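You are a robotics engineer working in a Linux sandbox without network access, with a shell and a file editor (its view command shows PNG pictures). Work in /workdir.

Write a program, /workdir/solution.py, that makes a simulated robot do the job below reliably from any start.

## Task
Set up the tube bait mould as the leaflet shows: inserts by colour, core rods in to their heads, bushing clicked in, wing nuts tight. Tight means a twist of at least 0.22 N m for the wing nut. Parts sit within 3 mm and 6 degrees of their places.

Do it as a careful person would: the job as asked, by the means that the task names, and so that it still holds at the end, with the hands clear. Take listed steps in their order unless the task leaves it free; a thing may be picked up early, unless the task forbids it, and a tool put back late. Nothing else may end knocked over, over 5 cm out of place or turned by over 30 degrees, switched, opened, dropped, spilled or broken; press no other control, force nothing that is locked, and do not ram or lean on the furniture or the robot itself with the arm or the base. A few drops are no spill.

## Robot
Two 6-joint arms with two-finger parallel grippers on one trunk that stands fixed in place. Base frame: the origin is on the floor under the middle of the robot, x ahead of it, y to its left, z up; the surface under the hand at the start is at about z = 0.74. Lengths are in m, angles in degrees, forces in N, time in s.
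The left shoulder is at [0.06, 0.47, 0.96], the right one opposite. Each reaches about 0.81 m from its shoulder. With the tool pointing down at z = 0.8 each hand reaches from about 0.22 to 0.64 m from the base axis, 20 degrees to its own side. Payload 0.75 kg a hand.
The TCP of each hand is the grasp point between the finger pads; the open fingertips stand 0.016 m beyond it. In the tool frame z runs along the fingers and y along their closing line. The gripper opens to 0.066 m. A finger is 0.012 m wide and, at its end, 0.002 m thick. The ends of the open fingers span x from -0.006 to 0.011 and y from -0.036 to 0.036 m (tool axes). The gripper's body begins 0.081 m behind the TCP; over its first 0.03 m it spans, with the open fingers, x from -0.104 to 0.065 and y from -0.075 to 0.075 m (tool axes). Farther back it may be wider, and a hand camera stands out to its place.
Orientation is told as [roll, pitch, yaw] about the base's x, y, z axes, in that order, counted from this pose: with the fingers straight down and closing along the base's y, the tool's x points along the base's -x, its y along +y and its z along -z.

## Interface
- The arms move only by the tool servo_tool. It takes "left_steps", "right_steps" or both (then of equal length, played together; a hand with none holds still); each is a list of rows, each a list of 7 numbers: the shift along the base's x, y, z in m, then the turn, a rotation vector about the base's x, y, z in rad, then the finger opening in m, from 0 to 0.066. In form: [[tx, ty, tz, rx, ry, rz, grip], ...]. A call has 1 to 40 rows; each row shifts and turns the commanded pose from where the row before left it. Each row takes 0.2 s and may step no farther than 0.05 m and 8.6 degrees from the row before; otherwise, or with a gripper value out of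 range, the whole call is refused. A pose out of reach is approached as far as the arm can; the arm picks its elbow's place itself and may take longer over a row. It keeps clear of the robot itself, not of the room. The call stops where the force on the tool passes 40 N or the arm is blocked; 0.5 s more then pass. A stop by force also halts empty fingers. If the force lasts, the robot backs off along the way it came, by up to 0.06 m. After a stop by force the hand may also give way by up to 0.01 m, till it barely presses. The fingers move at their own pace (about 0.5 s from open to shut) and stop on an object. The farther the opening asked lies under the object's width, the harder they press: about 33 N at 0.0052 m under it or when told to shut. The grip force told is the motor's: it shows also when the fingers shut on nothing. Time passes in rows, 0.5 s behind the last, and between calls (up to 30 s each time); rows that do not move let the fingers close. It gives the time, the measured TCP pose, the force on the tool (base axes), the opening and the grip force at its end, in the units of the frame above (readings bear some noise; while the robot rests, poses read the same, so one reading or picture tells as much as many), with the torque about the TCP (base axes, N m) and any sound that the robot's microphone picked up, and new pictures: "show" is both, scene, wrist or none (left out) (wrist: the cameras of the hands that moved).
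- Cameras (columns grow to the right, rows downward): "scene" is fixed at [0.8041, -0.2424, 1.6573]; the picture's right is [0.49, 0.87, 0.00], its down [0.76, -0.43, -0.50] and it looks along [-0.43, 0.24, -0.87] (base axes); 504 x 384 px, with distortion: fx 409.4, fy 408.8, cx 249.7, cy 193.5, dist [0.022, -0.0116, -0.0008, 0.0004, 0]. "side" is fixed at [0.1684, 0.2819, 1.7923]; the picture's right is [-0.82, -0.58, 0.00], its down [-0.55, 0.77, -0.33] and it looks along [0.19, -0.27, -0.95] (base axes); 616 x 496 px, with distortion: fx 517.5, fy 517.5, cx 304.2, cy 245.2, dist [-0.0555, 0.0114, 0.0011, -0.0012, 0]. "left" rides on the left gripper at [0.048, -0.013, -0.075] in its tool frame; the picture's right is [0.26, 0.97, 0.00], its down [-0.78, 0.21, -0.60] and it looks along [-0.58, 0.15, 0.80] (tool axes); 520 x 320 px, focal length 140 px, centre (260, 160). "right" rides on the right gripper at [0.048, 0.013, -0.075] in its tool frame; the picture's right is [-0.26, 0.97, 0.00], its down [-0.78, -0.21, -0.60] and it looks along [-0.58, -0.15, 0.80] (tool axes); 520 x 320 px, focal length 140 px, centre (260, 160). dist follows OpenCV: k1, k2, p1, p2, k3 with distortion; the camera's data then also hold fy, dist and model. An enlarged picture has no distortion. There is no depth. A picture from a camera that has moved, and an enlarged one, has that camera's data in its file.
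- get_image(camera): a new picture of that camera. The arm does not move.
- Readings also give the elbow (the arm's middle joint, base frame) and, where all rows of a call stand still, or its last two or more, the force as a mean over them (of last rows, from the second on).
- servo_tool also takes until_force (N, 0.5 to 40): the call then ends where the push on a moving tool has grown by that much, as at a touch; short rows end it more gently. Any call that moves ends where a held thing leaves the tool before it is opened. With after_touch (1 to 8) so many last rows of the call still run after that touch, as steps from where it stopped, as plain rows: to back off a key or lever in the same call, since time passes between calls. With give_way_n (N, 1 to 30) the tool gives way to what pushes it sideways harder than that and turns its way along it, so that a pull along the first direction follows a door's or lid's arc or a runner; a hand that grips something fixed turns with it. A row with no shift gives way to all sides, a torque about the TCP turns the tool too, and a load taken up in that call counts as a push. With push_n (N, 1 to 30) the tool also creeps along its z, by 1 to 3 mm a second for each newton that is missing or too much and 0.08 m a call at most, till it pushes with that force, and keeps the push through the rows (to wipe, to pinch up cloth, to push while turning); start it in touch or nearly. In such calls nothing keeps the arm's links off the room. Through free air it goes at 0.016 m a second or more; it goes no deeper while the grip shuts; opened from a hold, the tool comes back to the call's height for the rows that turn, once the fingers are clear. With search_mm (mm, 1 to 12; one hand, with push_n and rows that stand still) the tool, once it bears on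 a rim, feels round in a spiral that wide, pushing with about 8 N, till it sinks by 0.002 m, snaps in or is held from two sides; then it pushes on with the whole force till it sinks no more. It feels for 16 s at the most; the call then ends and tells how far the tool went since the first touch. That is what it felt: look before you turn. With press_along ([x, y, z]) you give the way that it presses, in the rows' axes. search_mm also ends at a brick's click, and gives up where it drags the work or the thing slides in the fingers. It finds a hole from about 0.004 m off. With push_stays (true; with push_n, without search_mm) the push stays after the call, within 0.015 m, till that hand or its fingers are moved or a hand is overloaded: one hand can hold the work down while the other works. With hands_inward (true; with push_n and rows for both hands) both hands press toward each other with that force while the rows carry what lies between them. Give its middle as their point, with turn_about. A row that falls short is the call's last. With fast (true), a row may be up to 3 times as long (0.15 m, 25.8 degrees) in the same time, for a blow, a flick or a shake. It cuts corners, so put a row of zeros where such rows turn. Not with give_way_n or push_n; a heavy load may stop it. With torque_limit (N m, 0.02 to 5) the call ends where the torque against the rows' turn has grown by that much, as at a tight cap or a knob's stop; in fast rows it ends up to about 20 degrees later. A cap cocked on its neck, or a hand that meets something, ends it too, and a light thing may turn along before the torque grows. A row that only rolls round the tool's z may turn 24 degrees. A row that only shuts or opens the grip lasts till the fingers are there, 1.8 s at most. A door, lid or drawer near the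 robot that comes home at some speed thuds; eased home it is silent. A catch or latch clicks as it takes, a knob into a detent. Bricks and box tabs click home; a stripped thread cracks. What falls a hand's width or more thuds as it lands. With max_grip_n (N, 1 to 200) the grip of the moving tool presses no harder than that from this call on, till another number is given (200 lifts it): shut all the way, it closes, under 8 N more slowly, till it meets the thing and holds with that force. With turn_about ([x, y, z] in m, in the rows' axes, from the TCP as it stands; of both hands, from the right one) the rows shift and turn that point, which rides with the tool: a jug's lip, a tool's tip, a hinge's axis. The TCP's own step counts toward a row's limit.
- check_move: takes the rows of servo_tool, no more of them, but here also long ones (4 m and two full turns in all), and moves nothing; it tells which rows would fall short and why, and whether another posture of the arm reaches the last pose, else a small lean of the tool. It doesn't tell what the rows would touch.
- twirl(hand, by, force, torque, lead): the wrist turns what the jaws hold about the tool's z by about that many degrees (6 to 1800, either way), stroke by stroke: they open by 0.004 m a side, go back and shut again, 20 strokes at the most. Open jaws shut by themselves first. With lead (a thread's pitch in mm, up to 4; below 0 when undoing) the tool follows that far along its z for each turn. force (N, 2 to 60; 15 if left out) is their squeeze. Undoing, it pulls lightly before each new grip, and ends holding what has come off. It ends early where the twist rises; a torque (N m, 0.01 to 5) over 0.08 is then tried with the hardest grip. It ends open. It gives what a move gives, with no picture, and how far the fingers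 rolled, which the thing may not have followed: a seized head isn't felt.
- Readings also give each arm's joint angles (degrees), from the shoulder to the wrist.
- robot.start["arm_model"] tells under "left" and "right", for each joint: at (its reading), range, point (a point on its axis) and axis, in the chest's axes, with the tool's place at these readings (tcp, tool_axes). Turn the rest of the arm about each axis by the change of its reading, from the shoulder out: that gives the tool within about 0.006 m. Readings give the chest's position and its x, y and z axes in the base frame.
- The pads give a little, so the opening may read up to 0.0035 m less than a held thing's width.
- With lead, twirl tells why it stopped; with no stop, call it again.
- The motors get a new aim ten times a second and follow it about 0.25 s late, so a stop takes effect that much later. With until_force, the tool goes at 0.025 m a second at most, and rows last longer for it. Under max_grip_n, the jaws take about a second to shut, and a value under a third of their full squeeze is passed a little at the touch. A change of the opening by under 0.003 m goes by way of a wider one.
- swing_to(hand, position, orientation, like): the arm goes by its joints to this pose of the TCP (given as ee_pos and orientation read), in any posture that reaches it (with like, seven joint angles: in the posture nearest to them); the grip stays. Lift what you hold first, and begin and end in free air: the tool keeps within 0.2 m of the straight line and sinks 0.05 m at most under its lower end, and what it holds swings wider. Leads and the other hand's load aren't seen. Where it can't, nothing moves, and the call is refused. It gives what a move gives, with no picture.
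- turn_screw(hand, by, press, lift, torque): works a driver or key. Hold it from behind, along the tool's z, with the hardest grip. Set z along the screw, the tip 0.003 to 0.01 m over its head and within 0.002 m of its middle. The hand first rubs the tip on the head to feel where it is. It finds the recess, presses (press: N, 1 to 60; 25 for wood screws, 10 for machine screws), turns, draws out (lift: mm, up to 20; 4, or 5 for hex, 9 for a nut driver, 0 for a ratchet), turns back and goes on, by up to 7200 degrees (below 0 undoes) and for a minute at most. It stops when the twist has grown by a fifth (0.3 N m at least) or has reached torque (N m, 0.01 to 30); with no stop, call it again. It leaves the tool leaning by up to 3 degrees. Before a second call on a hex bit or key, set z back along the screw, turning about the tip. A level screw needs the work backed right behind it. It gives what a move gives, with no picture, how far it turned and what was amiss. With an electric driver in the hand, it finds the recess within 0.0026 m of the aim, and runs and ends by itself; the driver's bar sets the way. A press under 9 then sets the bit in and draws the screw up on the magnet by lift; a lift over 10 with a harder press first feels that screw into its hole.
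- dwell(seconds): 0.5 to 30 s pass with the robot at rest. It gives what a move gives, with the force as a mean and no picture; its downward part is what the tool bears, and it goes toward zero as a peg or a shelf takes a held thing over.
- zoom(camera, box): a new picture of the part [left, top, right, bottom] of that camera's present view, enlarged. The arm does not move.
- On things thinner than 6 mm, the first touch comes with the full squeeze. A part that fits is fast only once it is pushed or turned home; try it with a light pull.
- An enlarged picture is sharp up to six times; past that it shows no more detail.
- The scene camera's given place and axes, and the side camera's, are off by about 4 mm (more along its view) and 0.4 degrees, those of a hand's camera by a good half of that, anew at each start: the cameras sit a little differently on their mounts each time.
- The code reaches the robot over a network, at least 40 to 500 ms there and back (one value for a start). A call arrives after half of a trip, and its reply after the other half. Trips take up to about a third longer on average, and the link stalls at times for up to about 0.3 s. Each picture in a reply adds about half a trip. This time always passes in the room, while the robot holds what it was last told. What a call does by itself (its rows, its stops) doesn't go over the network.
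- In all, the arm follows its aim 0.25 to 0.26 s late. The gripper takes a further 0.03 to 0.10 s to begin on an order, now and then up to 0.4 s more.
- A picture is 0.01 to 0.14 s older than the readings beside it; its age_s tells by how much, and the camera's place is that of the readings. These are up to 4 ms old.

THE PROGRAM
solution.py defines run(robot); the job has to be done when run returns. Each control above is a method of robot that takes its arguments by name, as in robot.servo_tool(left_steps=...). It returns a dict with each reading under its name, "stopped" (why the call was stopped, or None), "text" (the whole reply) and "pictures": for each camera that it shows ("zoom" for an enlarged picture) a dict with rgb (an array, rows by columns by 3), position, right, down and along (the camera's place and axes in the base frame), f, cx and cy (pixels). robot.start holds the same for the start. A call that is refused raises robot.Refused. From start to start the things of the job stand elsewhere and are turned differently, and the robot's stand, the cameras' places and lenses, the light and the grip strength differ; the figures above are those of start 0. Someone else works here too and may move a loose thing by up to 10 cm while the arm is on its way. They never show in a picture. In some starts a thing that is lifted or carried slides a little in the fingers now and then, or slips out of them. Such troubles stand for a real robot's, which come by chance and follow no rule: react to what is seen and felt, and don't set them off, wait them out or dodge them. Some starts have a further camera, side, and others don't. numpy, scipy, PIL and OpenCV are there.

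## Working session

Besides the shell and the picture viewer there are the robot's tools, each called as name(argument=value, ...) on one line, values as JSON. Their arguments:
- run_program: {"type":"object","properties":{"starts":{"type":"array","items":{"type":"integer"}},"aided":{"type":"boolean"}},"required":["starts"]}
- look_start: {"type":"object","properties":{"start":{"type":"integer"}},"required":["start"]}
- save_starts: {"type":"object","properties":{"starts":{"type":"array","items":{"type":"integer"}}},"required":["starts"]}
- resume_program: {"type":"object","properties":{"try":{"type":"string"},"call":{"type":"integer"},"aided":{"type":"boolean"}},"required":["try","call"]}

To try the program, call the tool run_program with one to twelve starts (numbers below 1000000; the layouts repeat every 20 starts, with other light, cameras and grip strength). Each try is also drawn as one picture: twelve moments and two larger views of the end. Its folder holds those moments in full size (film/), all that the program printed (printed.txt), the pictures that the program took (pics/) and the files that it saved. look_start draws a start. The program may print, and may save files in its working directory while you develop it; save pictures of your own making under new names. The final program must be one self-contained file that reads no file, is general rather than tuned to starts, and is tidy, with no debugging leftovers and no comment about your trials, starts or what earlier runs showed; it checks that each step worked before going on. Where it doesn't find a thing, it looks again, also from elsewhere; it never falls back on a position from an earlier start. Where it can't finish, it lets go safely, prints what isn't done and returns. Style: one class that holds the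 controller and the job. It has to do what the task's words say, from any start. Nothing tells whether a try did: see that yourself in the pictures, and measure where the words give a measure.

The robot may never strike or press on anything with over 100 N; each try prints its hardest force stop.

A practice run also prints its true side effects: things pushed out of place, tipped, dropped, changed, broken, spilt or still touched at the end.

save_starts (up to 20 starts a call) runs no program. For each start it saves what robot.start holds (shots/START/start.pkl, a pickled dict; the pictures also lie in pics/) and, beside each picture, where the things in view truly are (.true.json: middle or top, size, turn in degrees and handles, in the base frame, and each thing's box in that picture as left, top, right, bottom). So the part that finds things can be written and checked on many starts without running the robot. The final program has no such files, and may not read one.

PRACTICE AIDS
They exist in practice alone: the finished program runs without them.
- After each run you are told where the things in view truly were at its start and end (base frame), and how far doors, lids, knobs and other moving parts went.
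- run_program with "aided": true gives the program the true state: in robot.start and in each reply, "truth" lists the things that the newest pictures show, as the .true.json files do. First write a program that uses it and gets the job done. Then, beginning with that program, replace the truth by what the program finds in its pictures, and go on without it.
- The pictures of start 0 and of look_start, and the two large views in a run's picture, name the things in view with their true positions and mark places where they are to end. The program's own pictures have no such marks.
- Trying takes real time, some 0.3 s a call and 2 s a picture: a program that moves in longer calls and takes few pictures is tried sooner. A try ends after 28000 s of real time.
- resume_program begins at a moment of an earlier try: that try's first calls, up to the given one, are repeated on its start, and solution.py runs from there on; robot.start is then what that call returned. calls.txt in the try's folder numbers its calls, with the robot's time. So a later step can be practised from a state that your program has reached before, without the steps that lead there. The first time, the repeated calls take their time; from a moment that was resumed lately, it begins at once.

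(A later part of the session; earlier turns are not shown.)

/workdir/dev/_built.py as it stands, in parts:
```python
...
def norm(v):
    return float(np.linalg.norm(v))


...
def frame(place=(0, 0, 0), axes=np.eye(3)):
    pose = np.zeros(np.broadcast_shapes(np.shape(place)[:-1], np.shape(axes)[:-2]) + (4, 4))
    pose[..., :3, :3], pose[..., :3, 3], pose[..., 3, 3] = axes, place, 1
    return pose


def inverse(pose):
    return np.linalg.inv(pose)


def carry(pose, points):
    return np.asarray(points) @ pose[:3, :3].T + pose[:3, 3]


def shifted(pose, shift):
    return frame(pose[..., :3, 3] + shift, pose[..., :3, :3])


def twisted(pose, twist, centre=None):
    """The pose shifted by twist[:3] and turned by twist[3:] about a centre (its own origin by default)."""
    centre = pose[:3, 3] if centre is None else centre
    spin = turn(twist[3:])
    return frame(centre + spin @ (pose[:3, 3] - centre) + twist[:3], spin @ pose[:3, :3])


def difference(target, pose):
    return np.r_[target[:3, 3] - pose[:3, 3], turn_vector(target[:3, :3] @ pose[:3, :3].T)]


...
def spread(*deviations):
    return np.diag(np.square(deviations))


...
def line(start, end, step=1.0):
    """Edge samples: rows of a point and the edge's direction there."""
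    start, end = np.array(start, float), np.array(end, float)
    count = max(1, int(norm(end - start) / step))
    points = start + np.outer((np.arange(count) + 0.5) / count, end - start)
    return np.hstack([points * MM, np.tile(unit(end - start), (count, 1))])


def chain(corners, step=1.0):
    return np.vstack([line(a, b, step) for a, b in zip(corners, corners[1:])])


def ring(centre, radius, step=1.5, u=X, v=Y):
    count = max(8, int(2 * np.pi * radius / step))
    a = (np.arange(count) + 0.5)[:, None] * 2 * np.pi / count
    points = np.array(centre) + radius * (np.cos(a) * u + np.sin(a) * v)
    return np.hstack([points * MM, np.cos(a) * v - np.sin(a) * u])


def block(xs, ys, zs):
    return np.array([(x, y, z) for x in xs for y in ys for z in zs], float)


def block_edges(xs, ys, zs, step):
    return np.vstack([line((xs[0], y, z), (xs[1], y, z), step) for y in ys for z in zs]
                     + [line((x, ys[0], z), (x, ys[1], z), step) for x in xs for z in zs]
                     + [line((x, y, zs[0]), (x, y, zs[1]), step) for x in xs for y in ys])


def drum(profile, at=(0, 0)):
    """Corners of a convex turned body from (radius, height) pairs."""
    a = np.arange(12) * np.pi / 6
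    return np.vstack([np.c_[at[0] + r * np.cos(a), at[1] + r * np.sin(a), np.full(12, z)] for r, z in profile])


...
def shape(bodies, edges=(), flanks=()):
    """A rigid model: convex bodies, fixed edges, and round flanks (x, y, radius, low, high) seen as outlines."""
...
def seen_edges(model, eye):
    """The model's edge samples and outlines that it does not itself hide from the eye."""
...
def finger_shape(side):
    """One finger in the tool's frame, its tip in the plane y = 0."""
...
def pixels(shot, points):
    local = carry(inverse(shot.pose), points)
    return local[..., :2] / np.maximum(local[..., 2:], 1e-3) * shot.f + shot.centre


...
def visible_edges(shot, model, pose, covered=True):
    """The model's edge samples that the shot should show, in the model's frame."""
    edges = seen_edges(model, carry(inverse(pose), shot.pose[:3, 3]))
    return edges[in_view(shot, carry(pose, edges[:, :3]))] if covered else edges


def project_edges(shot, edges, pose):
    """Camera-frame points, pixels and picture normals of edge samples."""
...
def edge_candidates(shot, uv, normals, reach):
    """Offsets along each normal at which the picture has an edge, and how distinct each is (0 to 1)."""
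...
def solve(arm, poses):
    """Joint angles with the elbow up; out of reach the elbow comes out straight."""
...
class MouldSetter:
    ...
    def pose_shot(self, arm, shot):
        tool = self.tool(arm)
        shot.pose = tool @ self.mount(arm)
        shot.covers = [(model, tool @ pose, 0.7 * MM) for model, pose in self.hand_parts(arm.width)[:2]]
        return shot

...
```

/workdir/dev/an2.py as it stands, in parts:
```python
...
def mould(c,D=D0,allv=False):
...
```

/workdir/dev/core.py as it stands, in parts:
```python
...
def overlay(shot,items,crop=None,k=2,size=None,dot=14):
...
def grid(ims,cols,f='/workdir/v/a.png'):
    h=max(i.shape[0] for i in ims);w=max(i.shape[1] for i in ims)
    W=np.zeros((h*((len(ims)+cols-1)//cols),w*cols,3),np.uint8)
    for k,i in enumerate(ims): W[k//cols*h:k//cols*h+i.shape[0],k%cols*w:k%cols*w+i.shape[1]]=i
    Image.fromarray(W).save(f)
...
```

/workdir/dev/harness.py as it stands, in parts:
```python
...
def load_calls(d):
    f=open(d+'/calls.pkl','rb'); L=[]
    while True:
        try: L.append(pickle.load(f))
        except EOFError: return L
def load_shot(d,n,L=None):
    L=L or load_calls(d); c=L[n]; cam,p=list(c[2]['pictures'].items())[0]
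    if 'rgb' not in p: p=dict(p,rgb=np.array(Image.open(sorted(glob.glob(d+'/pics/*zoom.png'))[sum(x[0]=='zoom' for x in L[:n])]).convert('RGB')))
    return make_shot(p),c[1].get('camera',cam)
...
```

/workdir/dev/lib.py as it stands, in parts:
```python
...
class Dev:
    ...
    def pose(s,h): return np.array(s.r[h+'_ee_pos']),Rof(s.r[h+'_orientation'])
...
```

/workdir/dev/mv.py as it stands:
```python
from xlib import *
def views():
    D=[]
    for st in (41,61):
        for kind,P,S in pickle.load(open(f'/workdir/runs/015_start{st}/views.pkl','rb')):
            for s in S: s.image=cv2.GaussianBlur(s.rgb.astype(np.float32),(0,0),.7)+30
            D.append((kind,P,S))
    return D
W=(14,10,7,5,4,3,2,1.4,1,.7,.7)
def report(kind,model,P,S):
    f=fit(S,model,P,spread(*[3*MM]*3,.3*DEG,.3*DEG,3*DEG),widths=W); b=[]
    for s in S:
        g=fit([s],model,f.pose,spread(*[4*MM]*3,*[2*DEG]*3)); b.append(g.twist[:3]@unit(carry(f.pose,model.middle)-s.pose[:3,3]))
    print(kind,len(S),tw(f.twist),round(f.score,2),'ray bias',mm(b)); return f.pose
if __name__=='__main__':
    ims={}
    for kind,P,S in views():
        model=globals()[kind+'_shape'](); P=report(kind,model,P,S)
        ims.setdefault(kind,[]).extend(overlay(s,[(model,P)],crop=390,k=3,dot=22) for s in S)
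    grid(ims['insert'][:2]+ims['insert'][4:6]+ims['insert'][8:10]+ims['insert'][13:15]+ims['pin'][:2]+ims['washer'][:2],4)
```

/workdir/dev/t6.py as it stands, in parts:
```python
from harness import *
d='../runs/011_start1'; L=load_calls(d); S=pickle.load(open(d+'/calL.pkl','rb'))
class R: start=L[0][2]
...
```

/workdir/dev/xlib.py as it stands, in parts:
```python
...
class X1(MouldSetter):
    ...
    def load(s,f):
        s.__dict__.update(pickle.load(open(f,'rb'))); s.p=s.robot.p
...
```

View /workdir/v/a.png

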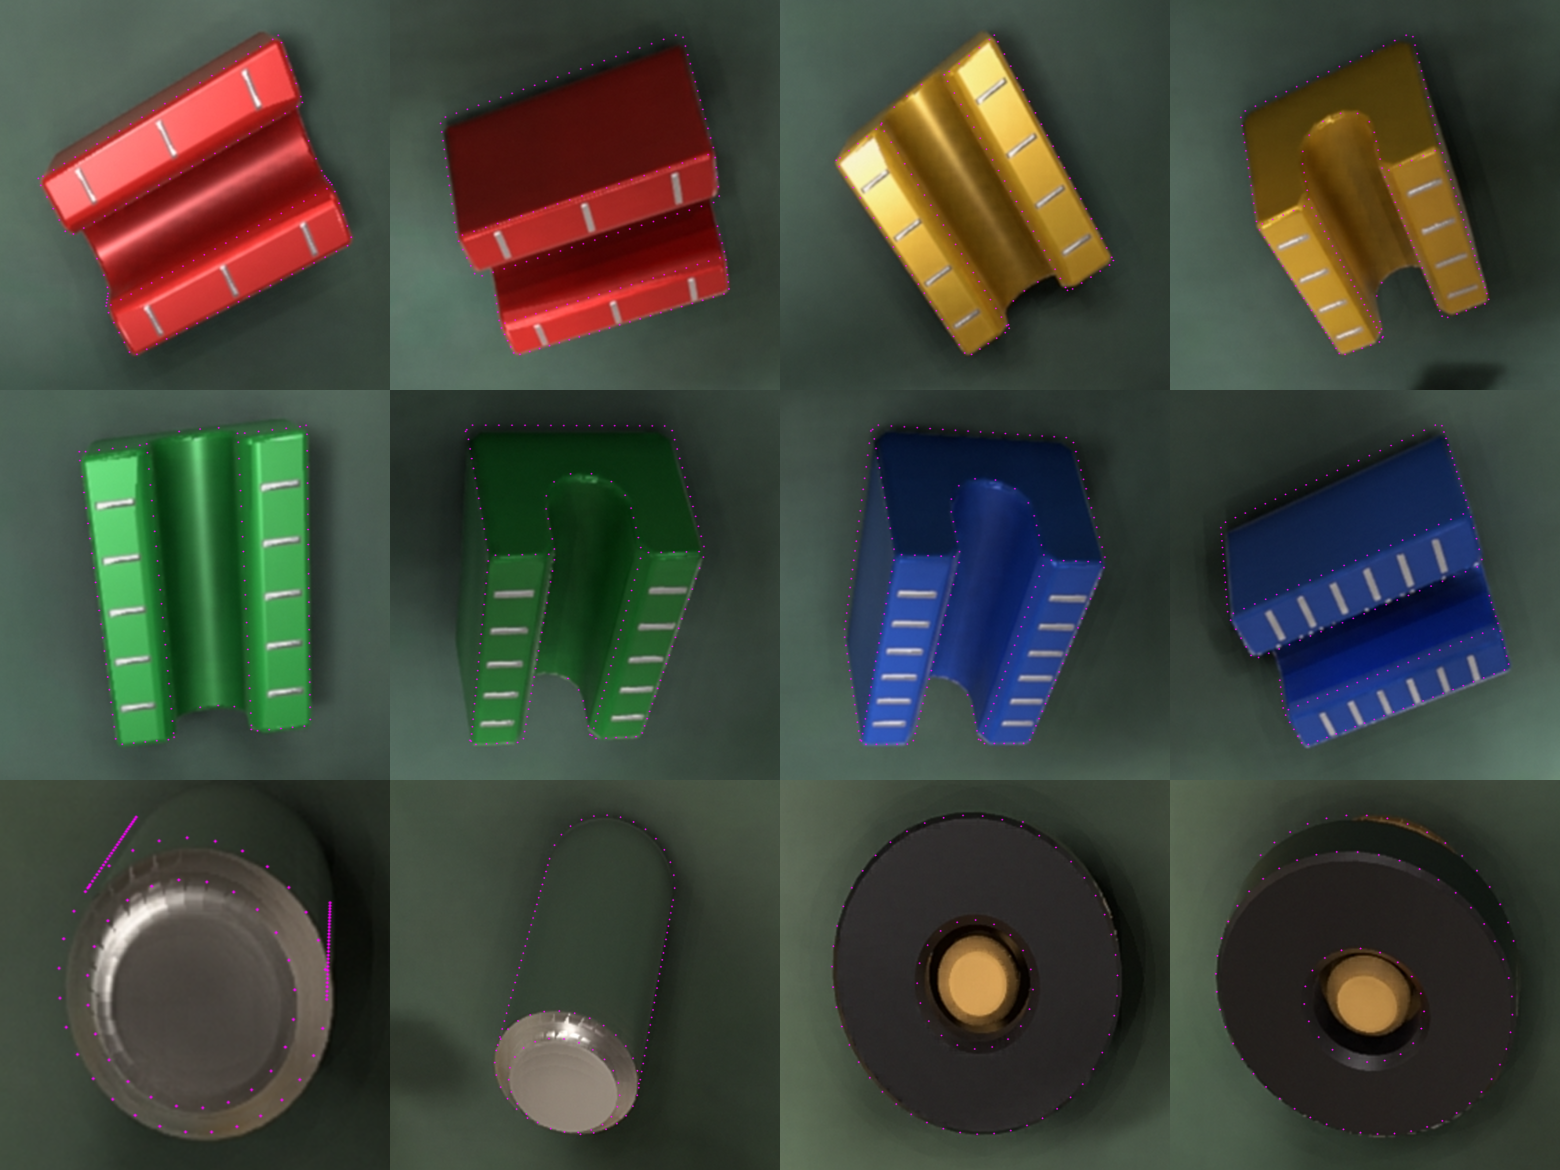

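```bash
cd /workdir/dev; cat > refine.py <<'EOF'
from mv import *
from scipy.spatial import cKDTree
def refine(build,p0,groups,sd=.5,widths=(5,4,3,2,1.5,1.2,1,1)):
    p=np.array(p0,float); n=len(p); poses=[report('  before',build(p),P,S) for P,S in groups]
    for width in widths:
        model=build(p); alt=[build(p+.04*e) for e in np.eye(n)]
        H=np.diag(np.full(n,1/sd**2)); g=-(p-p0)/sd**2
        for gi,(P0,S) in enumerate(groups):
            P=poses[gi]=fit(S,model,P0,spread(*[3*MM]*2,.3*MM,.2*DEG,.2*DEG,3*DEG),start=poses[gi],widths=(width,width)).pose
            A=[];b=[]
            for si,s in enumerate(S):
                Ps=fit([s],model,P,spread(*[.3*MM]*3,*[.15*DEG]*3),widths=(width,width)).pose
                e=visible_edges(s,model,Ps); eye=carry(inverse(Ps),s.pose[:3,3])
                if len(e)<10: continue
                pts,uv,nr=project_edges(s,e,Ps); off,wt=edge_candidates(s,uv,nr,int(2.5*width+2)); sh=wt*np.exp(-.5*(off/width)**2); w=sh.sum(1)/(sh.sum(1)+.15)/(1+width**2)/3
                r=(sh*off).sum(1)/(sh.sum(1)+1e-9); Jp=[]
                for m in alt:
                    e2=seen_edges(m,eye); d,k=cKDTree(np.c_[e2[:,:3],e2[:,3:]*2e-3]).query(np.c_[e[:,:3],e[:,3:]*2e-3]); dv=e2[k,:3]-e[:,:3]; dv-=e[:,3:]*(dv*e[:,3:]).sum(1)[:,None]; dv[np.linalg.norm(dv,axis=1)>1.5e-4]=0
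                    Jp.append(((pixels(s,carry(Ps,e[:,:3]+dv))-uv)*nr).sum(1)/.04)
                Jt=np.array([((pixels(s,carry(twisted(Ps,1e-5*t),e[:,:3]))-uv)*nr).sum(1)/1e-5 for t in np.eye(6)]).T
                Jp=np.array(Jp).T; K=np.linalg.inv(Jt.T@(Jt*w[:,None])+np.linalg.inv(spread(*[.35*MM]*3,*[.2*DEG]*3)))
                t0=difference(Ps,P); r=r+Jt@t0
                C=Jp.T@(Jt*w[:,None]); H+=Jp.T@(Jp*w[:,None])-C@K@C.T; g+=Jp.T@(w*r)-C@K@(Jt.T@(w*r))
        p=p+np.linalg.solve(H,g)
    print(p.round(2).tolist())
    model=build(p); ims=[]
    for P,S in groups:
        P=report('  after',model,P,S); ims+=[overlay(s,[(model,P)],crop=390,k=3,dot=22) for s in S]
    return ims
def insert(p):
    L,w,t,ri,gr,gz,Lb,wb,zb,Ls,ws=p
    bodies=[block((-L+.3,L-.3),(-w+.3,w-.3),(-7,-2))]+[block((-L+.1,L-.1),(ri*s,(w-.1)*s),(-6,t-.05)) for s in (-1,1)]
    groove=[(gr*np.cos(a),gz-gr*np.sin(a)) for a in np.linspace(0,np.pi,7)]
    edges=[]
    for s in (-1,1):
        edges+=[chain([(-L,ri*s,t),(L,ri*s,t),(L,w*s,t),(-L,w*s,t),(-L,ri*s,t)],1.2),chain([(L*s,gr,6)]+[(L*s,*c) for c in groove]+[(L*s,-gr,6)],1.2)]
        edges+=[line((-12,wb*s,zb),(12,wb*s,zb),1.2),line((Lb*s,-9,zb),(Lb*s,9,zb),1.2)]+[line((Ls*k,ws*s,-6.5),(Ls*k,ws*s,7),1.2) for k in(-1,1)]
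    return shape(bodies,edges)
def pin(p):
    a,b,c,r=p
    return shape([drum([(a-.1,-15),(r-.05,-b),(r-.05,b),(a-.1,15)])],[ring((0,0,z),q,1.2) for q,z in ((a,-15),(c,-b),(c,b),(a,15))],[(0,0,r,-13,13)])
def washer(p):
    a,b,c,d,e=p
    return shape([drum([(a-.1,-b),(a-.1,b)])],[ring((0,0,z),a) for z in(-b,b)]+[ring((0,0,z*2.5),c) for z in (-1,1)]+[ring((0,0,z*e),d) for z in(-1,1)][:0])
def nut(p):
    t,r,r2,h1,h2,hole,*w=p; wing=list(zip(w[::2],w[1::2]))
    bodies=[drum([(r,0),(r,h1),(r2,h2)])]+[np.array([(x*s,y,z) for x,z in wing for y in (-t,t)],float) for s in (-1,1)]
    edges=[ring((0,0,z),q,1.2) for q,z in ((r,0),(r,h1),(r2,h2),(hole,h2))]+[chain([(x*s,y,z) for x,z in wing]) for s in(-1,1) for y in(-t,t)]
    return shape(bodies,edges,[(0,0,r,0,h1)])
def lid(p):
    a,b,top,rs,rp,rt,sx,k1,k2,k3,z1,z2,z3,bot=p
    edges=[block_edges((-a,a),(-b,b),(bot,top),3),ring((sx,0,top),rs)]+[ring((*at,top),rp) for at in PIN_HOLES]+[ring((*at,top),rt) for at in STUDS]
    edges+=[ring((0,0,z),r,2.5) for r,z in ((k1,z1),(k2,z2),(k3,z3))]
    return shape([block((-a,a),(-b,b),(bot,top)),drum([(7,top),(7,z3)]),drum([(k3,z3),(k2,z2),(k1,z1)])],edges,[(0,0,k2,24,38)])
def rod(p):
    a,b,c,d,e,f,g,h=p
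    return shape([drum([(a,-18),(b,c),(b,d)]),drum([(e,0),(e,63),(1.5,69)])],[ring((0,0,z),r) for r,z in ((a,-18),(b,c),(b,d),(f,g))],[(0,0,h,-17,-1),(0,0,e,1,63)])
if __name__=='__main__':
    D=views(); G=lambda k:[(shifted(P,-.001*Z*(k!='nut')),S) for kind,P,S in D if kind==k]; out={}
    for k,p in (('insert',[12.8,9.8,7.8,4.7,3.9,2,12.8,9.8,-7,12.8,9.8]),('pin',[4.4,13.5,5.9,6]),('washer',[11.9,2.2,5.3,4.5,1.5]),('nut',[2.1,8.2,7.1,9.5,11,4.5,8,3,13.3,4,20.5,11,21,14,19.7,19.7,17.5,21.7,14,21.7,7,12]),
          ('lid',[50,100,12,8.2,6.3,4.7,34,11,14,14,42,39,23,0]),('rod',[6.5,7.5,-17,-.5,3.5,2.2,67.5,7.5])):
        print(k); out[k]=refine(globals()[k],p,G(k))
    grid(out['insert'][4:6]+out['pin'][:2]+out['nut'][:4]+out['lid'][:4],4); grid(out['rod'][:4]+out['washer'][:4],4,'/workdir/v/b.png')
EOF
time python refine.py | grep -v before
```

```text
insert
[12.87, 9.86, 7.55, 4.91, 3.97, 1.5, 12.9, 9.7, -7.7, 12.82, 9.78]
  after 4 [ 0.8 -0.1  0.5]mm [-0.19 -0.16 -0.72]deg 0.62 ray bias [ 0.4  0.4 -0.6 -0.7]
  after 4 [1.  0.1 1. ]mm [-0.13 -0.23 -0.24]deg 0.58 ray bias [ 0.1  0.  -0.3  0.1]
  after 4 [ 0.7 -0.9  0.3]mm [0.25 0.19 0.03]deg 0.57 ray bias [ 3.  -0.3  0.1  0.6]
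  after 4 [ 0.9 -0.4  0.6]mm [ 0.13 -0.01  0.11]deg 0.62 ray bias [-0.5 -0.3 -0.3  0.3]
  after 3 [ 0.8 -0.4  0.4]mm [ 0.02  0.04 -0.13]deg 0.64 ray bias [ 0.4 -0.4  0.2]
pin
[4.53, 13.41, 5.97, 5.95]
  after 5 [ 0.  0. -0.]mm [-0.06  0.38 -0.03]deg 0.5 ray bias [-0.2  0.2  0.6 -0.2  0.1]
washer
[11.93, 2.07, 5.15, 4.5, 1.5]
  after 5 [-0.8 -0.3  0. ]mm [ 0.04  0.01 -0.  ]deg 0.72 ray bias [-0.  -0.2  0.1 -0.  -0.3]
nut
[1.95, 8.44, 6.99, 9.24, 10.9, 4.66, 8.1, 2.55, 13.51, 3.81, 20.25, 11.37, 20.64, 13.94, 19.93, 19.63, 17.44, 21.38, 13.75, 21.42, 7.5, 11.69]
  after 6 [-1.1 -0.2  0.6]mm [-0.26  0.01 -0.23]deg 0.58 ray bias [-0.5  0.6  0.3  0.2 -0.  -0.2]
lid
[50.1, 100.19, 12.27, 8.0, 6.01, 4.5, 34.1, 11.68, 12.87, 13.86, 41.75, 38.98, 23.05, -0.0]
  after 5 [-1.   0.6 -0.4]mm [-0.04 -0.14 -0.2 ]deg 0.73 ray bias [ 0.1  0.3 -0.  -0.1 -0.1]
rod
[6.5, 7.0, -17.5, -0.27, 3.55, 2.12, 67.57, 7.15]
  after 5 [ 1.5 -0.1  0.2]mm [ 0.   -0.14  0.04]deg 0.69 ray bias [-1.2 -0.2  0.6  0.1 -0.2]
real	0m26.744s
user	0m26.689s
sys	0m0.676s
```

View /workdir/v/a.png

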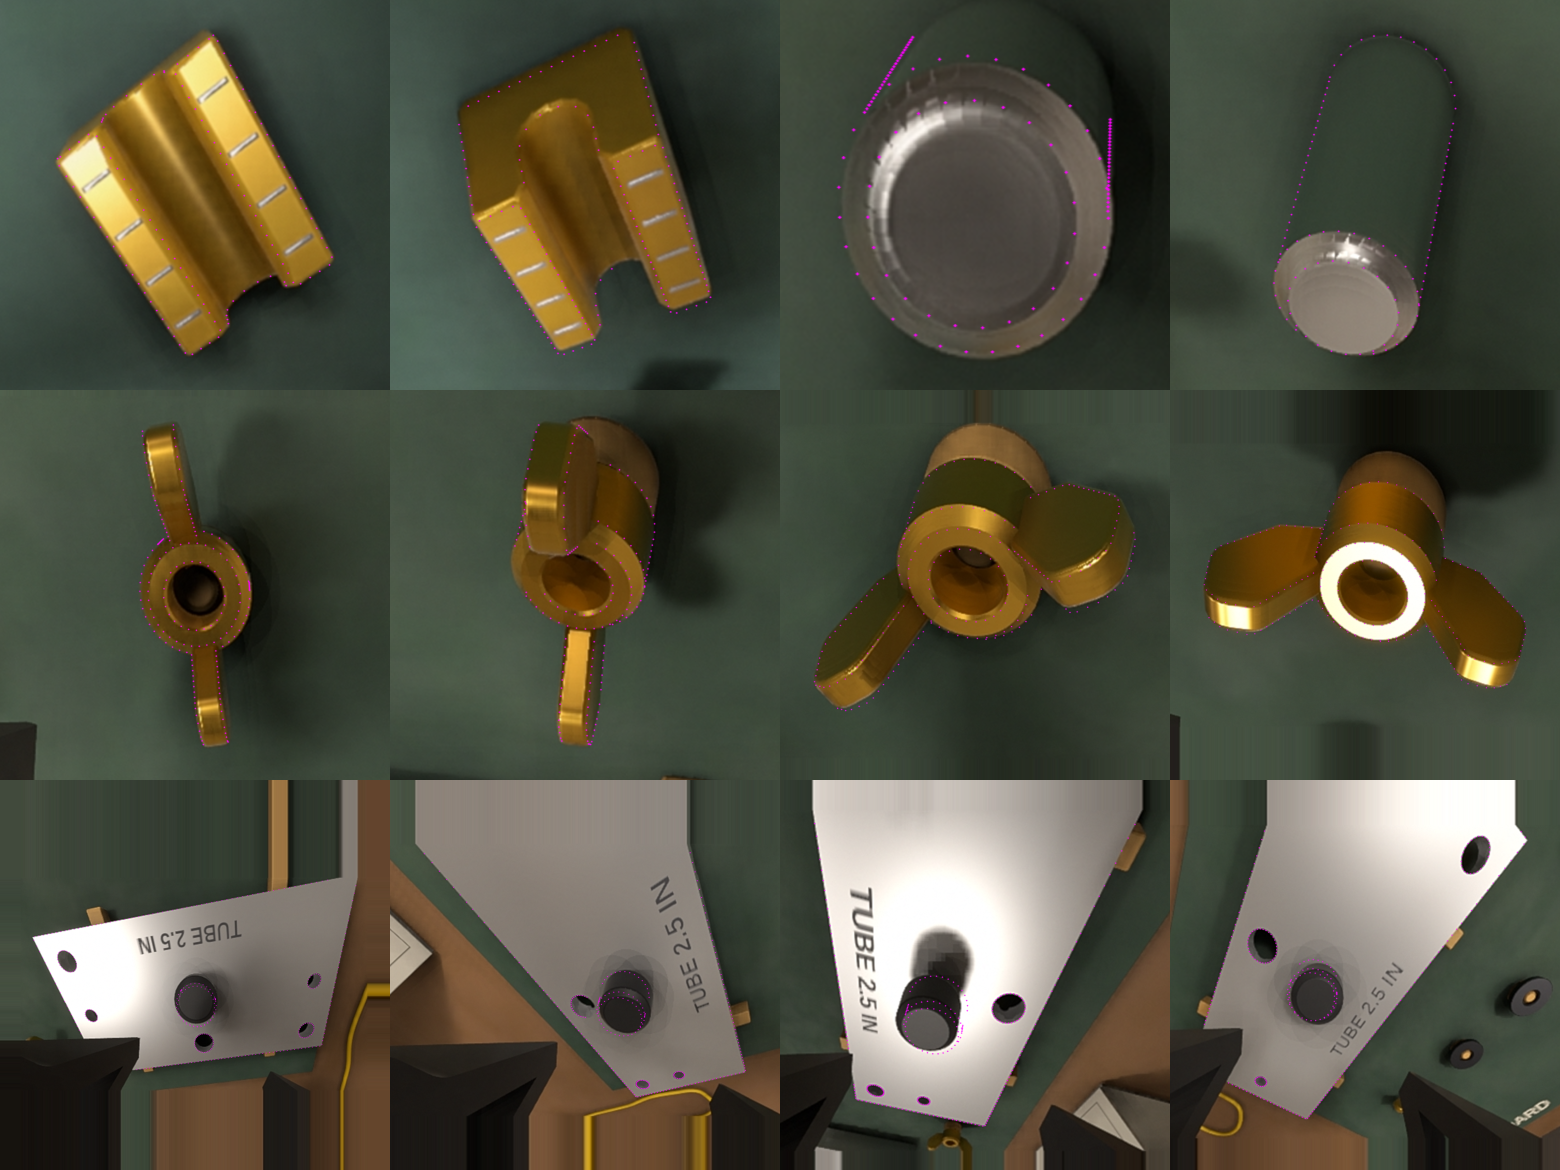

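```bash
cd /workdir/dev; cat > t9.py <<'EOF'
from refine import *
def lid(p):
    a,b,top,rs,rp,rt,sx,k1,k2,k3,z1,z2,z3,kx,ky=p; at=(kx,ky)
    edges=[block_edges((-a,a),(-b,b),(0,top),3),ring((sx,0,top),rs)]+[ring((*h,top),rp) for h in PIN_HOLES]+[ring((*h,top),rt) for h in STUDS]
    edges+=[ring((*at,z),r,2.5) for r,z in ((k1,z1),(k2,z2),(k3,z3))]
    return shape([block((-a,a),(-b,b),(0,top)),drum([(7,top),(7,z3)],at),drum([(k3,z3),(k2,z2),(k1,z1)],at)],edges,[(*at,k2,24,38)])
D=views(); G=lambda k:[(shifted(P,-.001*Z*(k!='nut')),S) for kind,P,S in D if kind==k]
d='/workdir/runs/011_start1'; L=load_calls(d)
J=X1.__new__(X1); J.__dict__.update(pickle.load(open(d+'/calL.pkl','rb'))); a=J.arms[0]; J.finger_shapes=[finger_shape(s) for s in(-1,1)]
S=[]
for l in open(d+'/log.txt'):
    if 'shot knob' in l:
        shot,_=load_shot(d,int(l[1:l.index(']')]),L); a.q=solve(a,shot.pose@inverse(a.camera)); S.append(J.pose_shot(a,shot))
ims=refine(lid,[50,100,12,8,6.1,4.6,34,12,14,14,42,39,23,-3,0],G('lid')+[(J.mould.pose@frame([.05,.29,-.014]),S)],sd=1.5)
im=[overlay(s,[(lid([50,100,12,8,6.1,4.6,34,12,14,14,42,40,23,-3,0]),report('x',lid([50,100,12,8,6.1,4.6,34,12,14,14,42,40,23,-3,0]),J.mould.pose@frame([.05,.29,-.014]),[s]))],k=1.5,dot=12) for s in (S[1],S[2],S[4],S[6])]
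grid(im,2)
EOF
python t9.py | grep -v -e before -e '^x'
```

```text
[50.12, 100.17, 12.35, 8.09, 5.98, 4.53, 34.06, 10.63, 13.76, 13.67, 41.42, 38.61, 23.04, -3.01, -0.04]
  after 5 [-1.   0.6 -0.5]mm [-0.01  0.06 -0.2 ]deg 0.83 ray bias [ 0.1 -0.   0.3  0.2 -0. ]
  after 7 [-0.3 -0.  -0.3]mm [ 0.06  0.2  -0.06]deg 0.82 ray bias [-0.1  0.1 -0.1  0.  -0.1 -0.3 -0.1]
```

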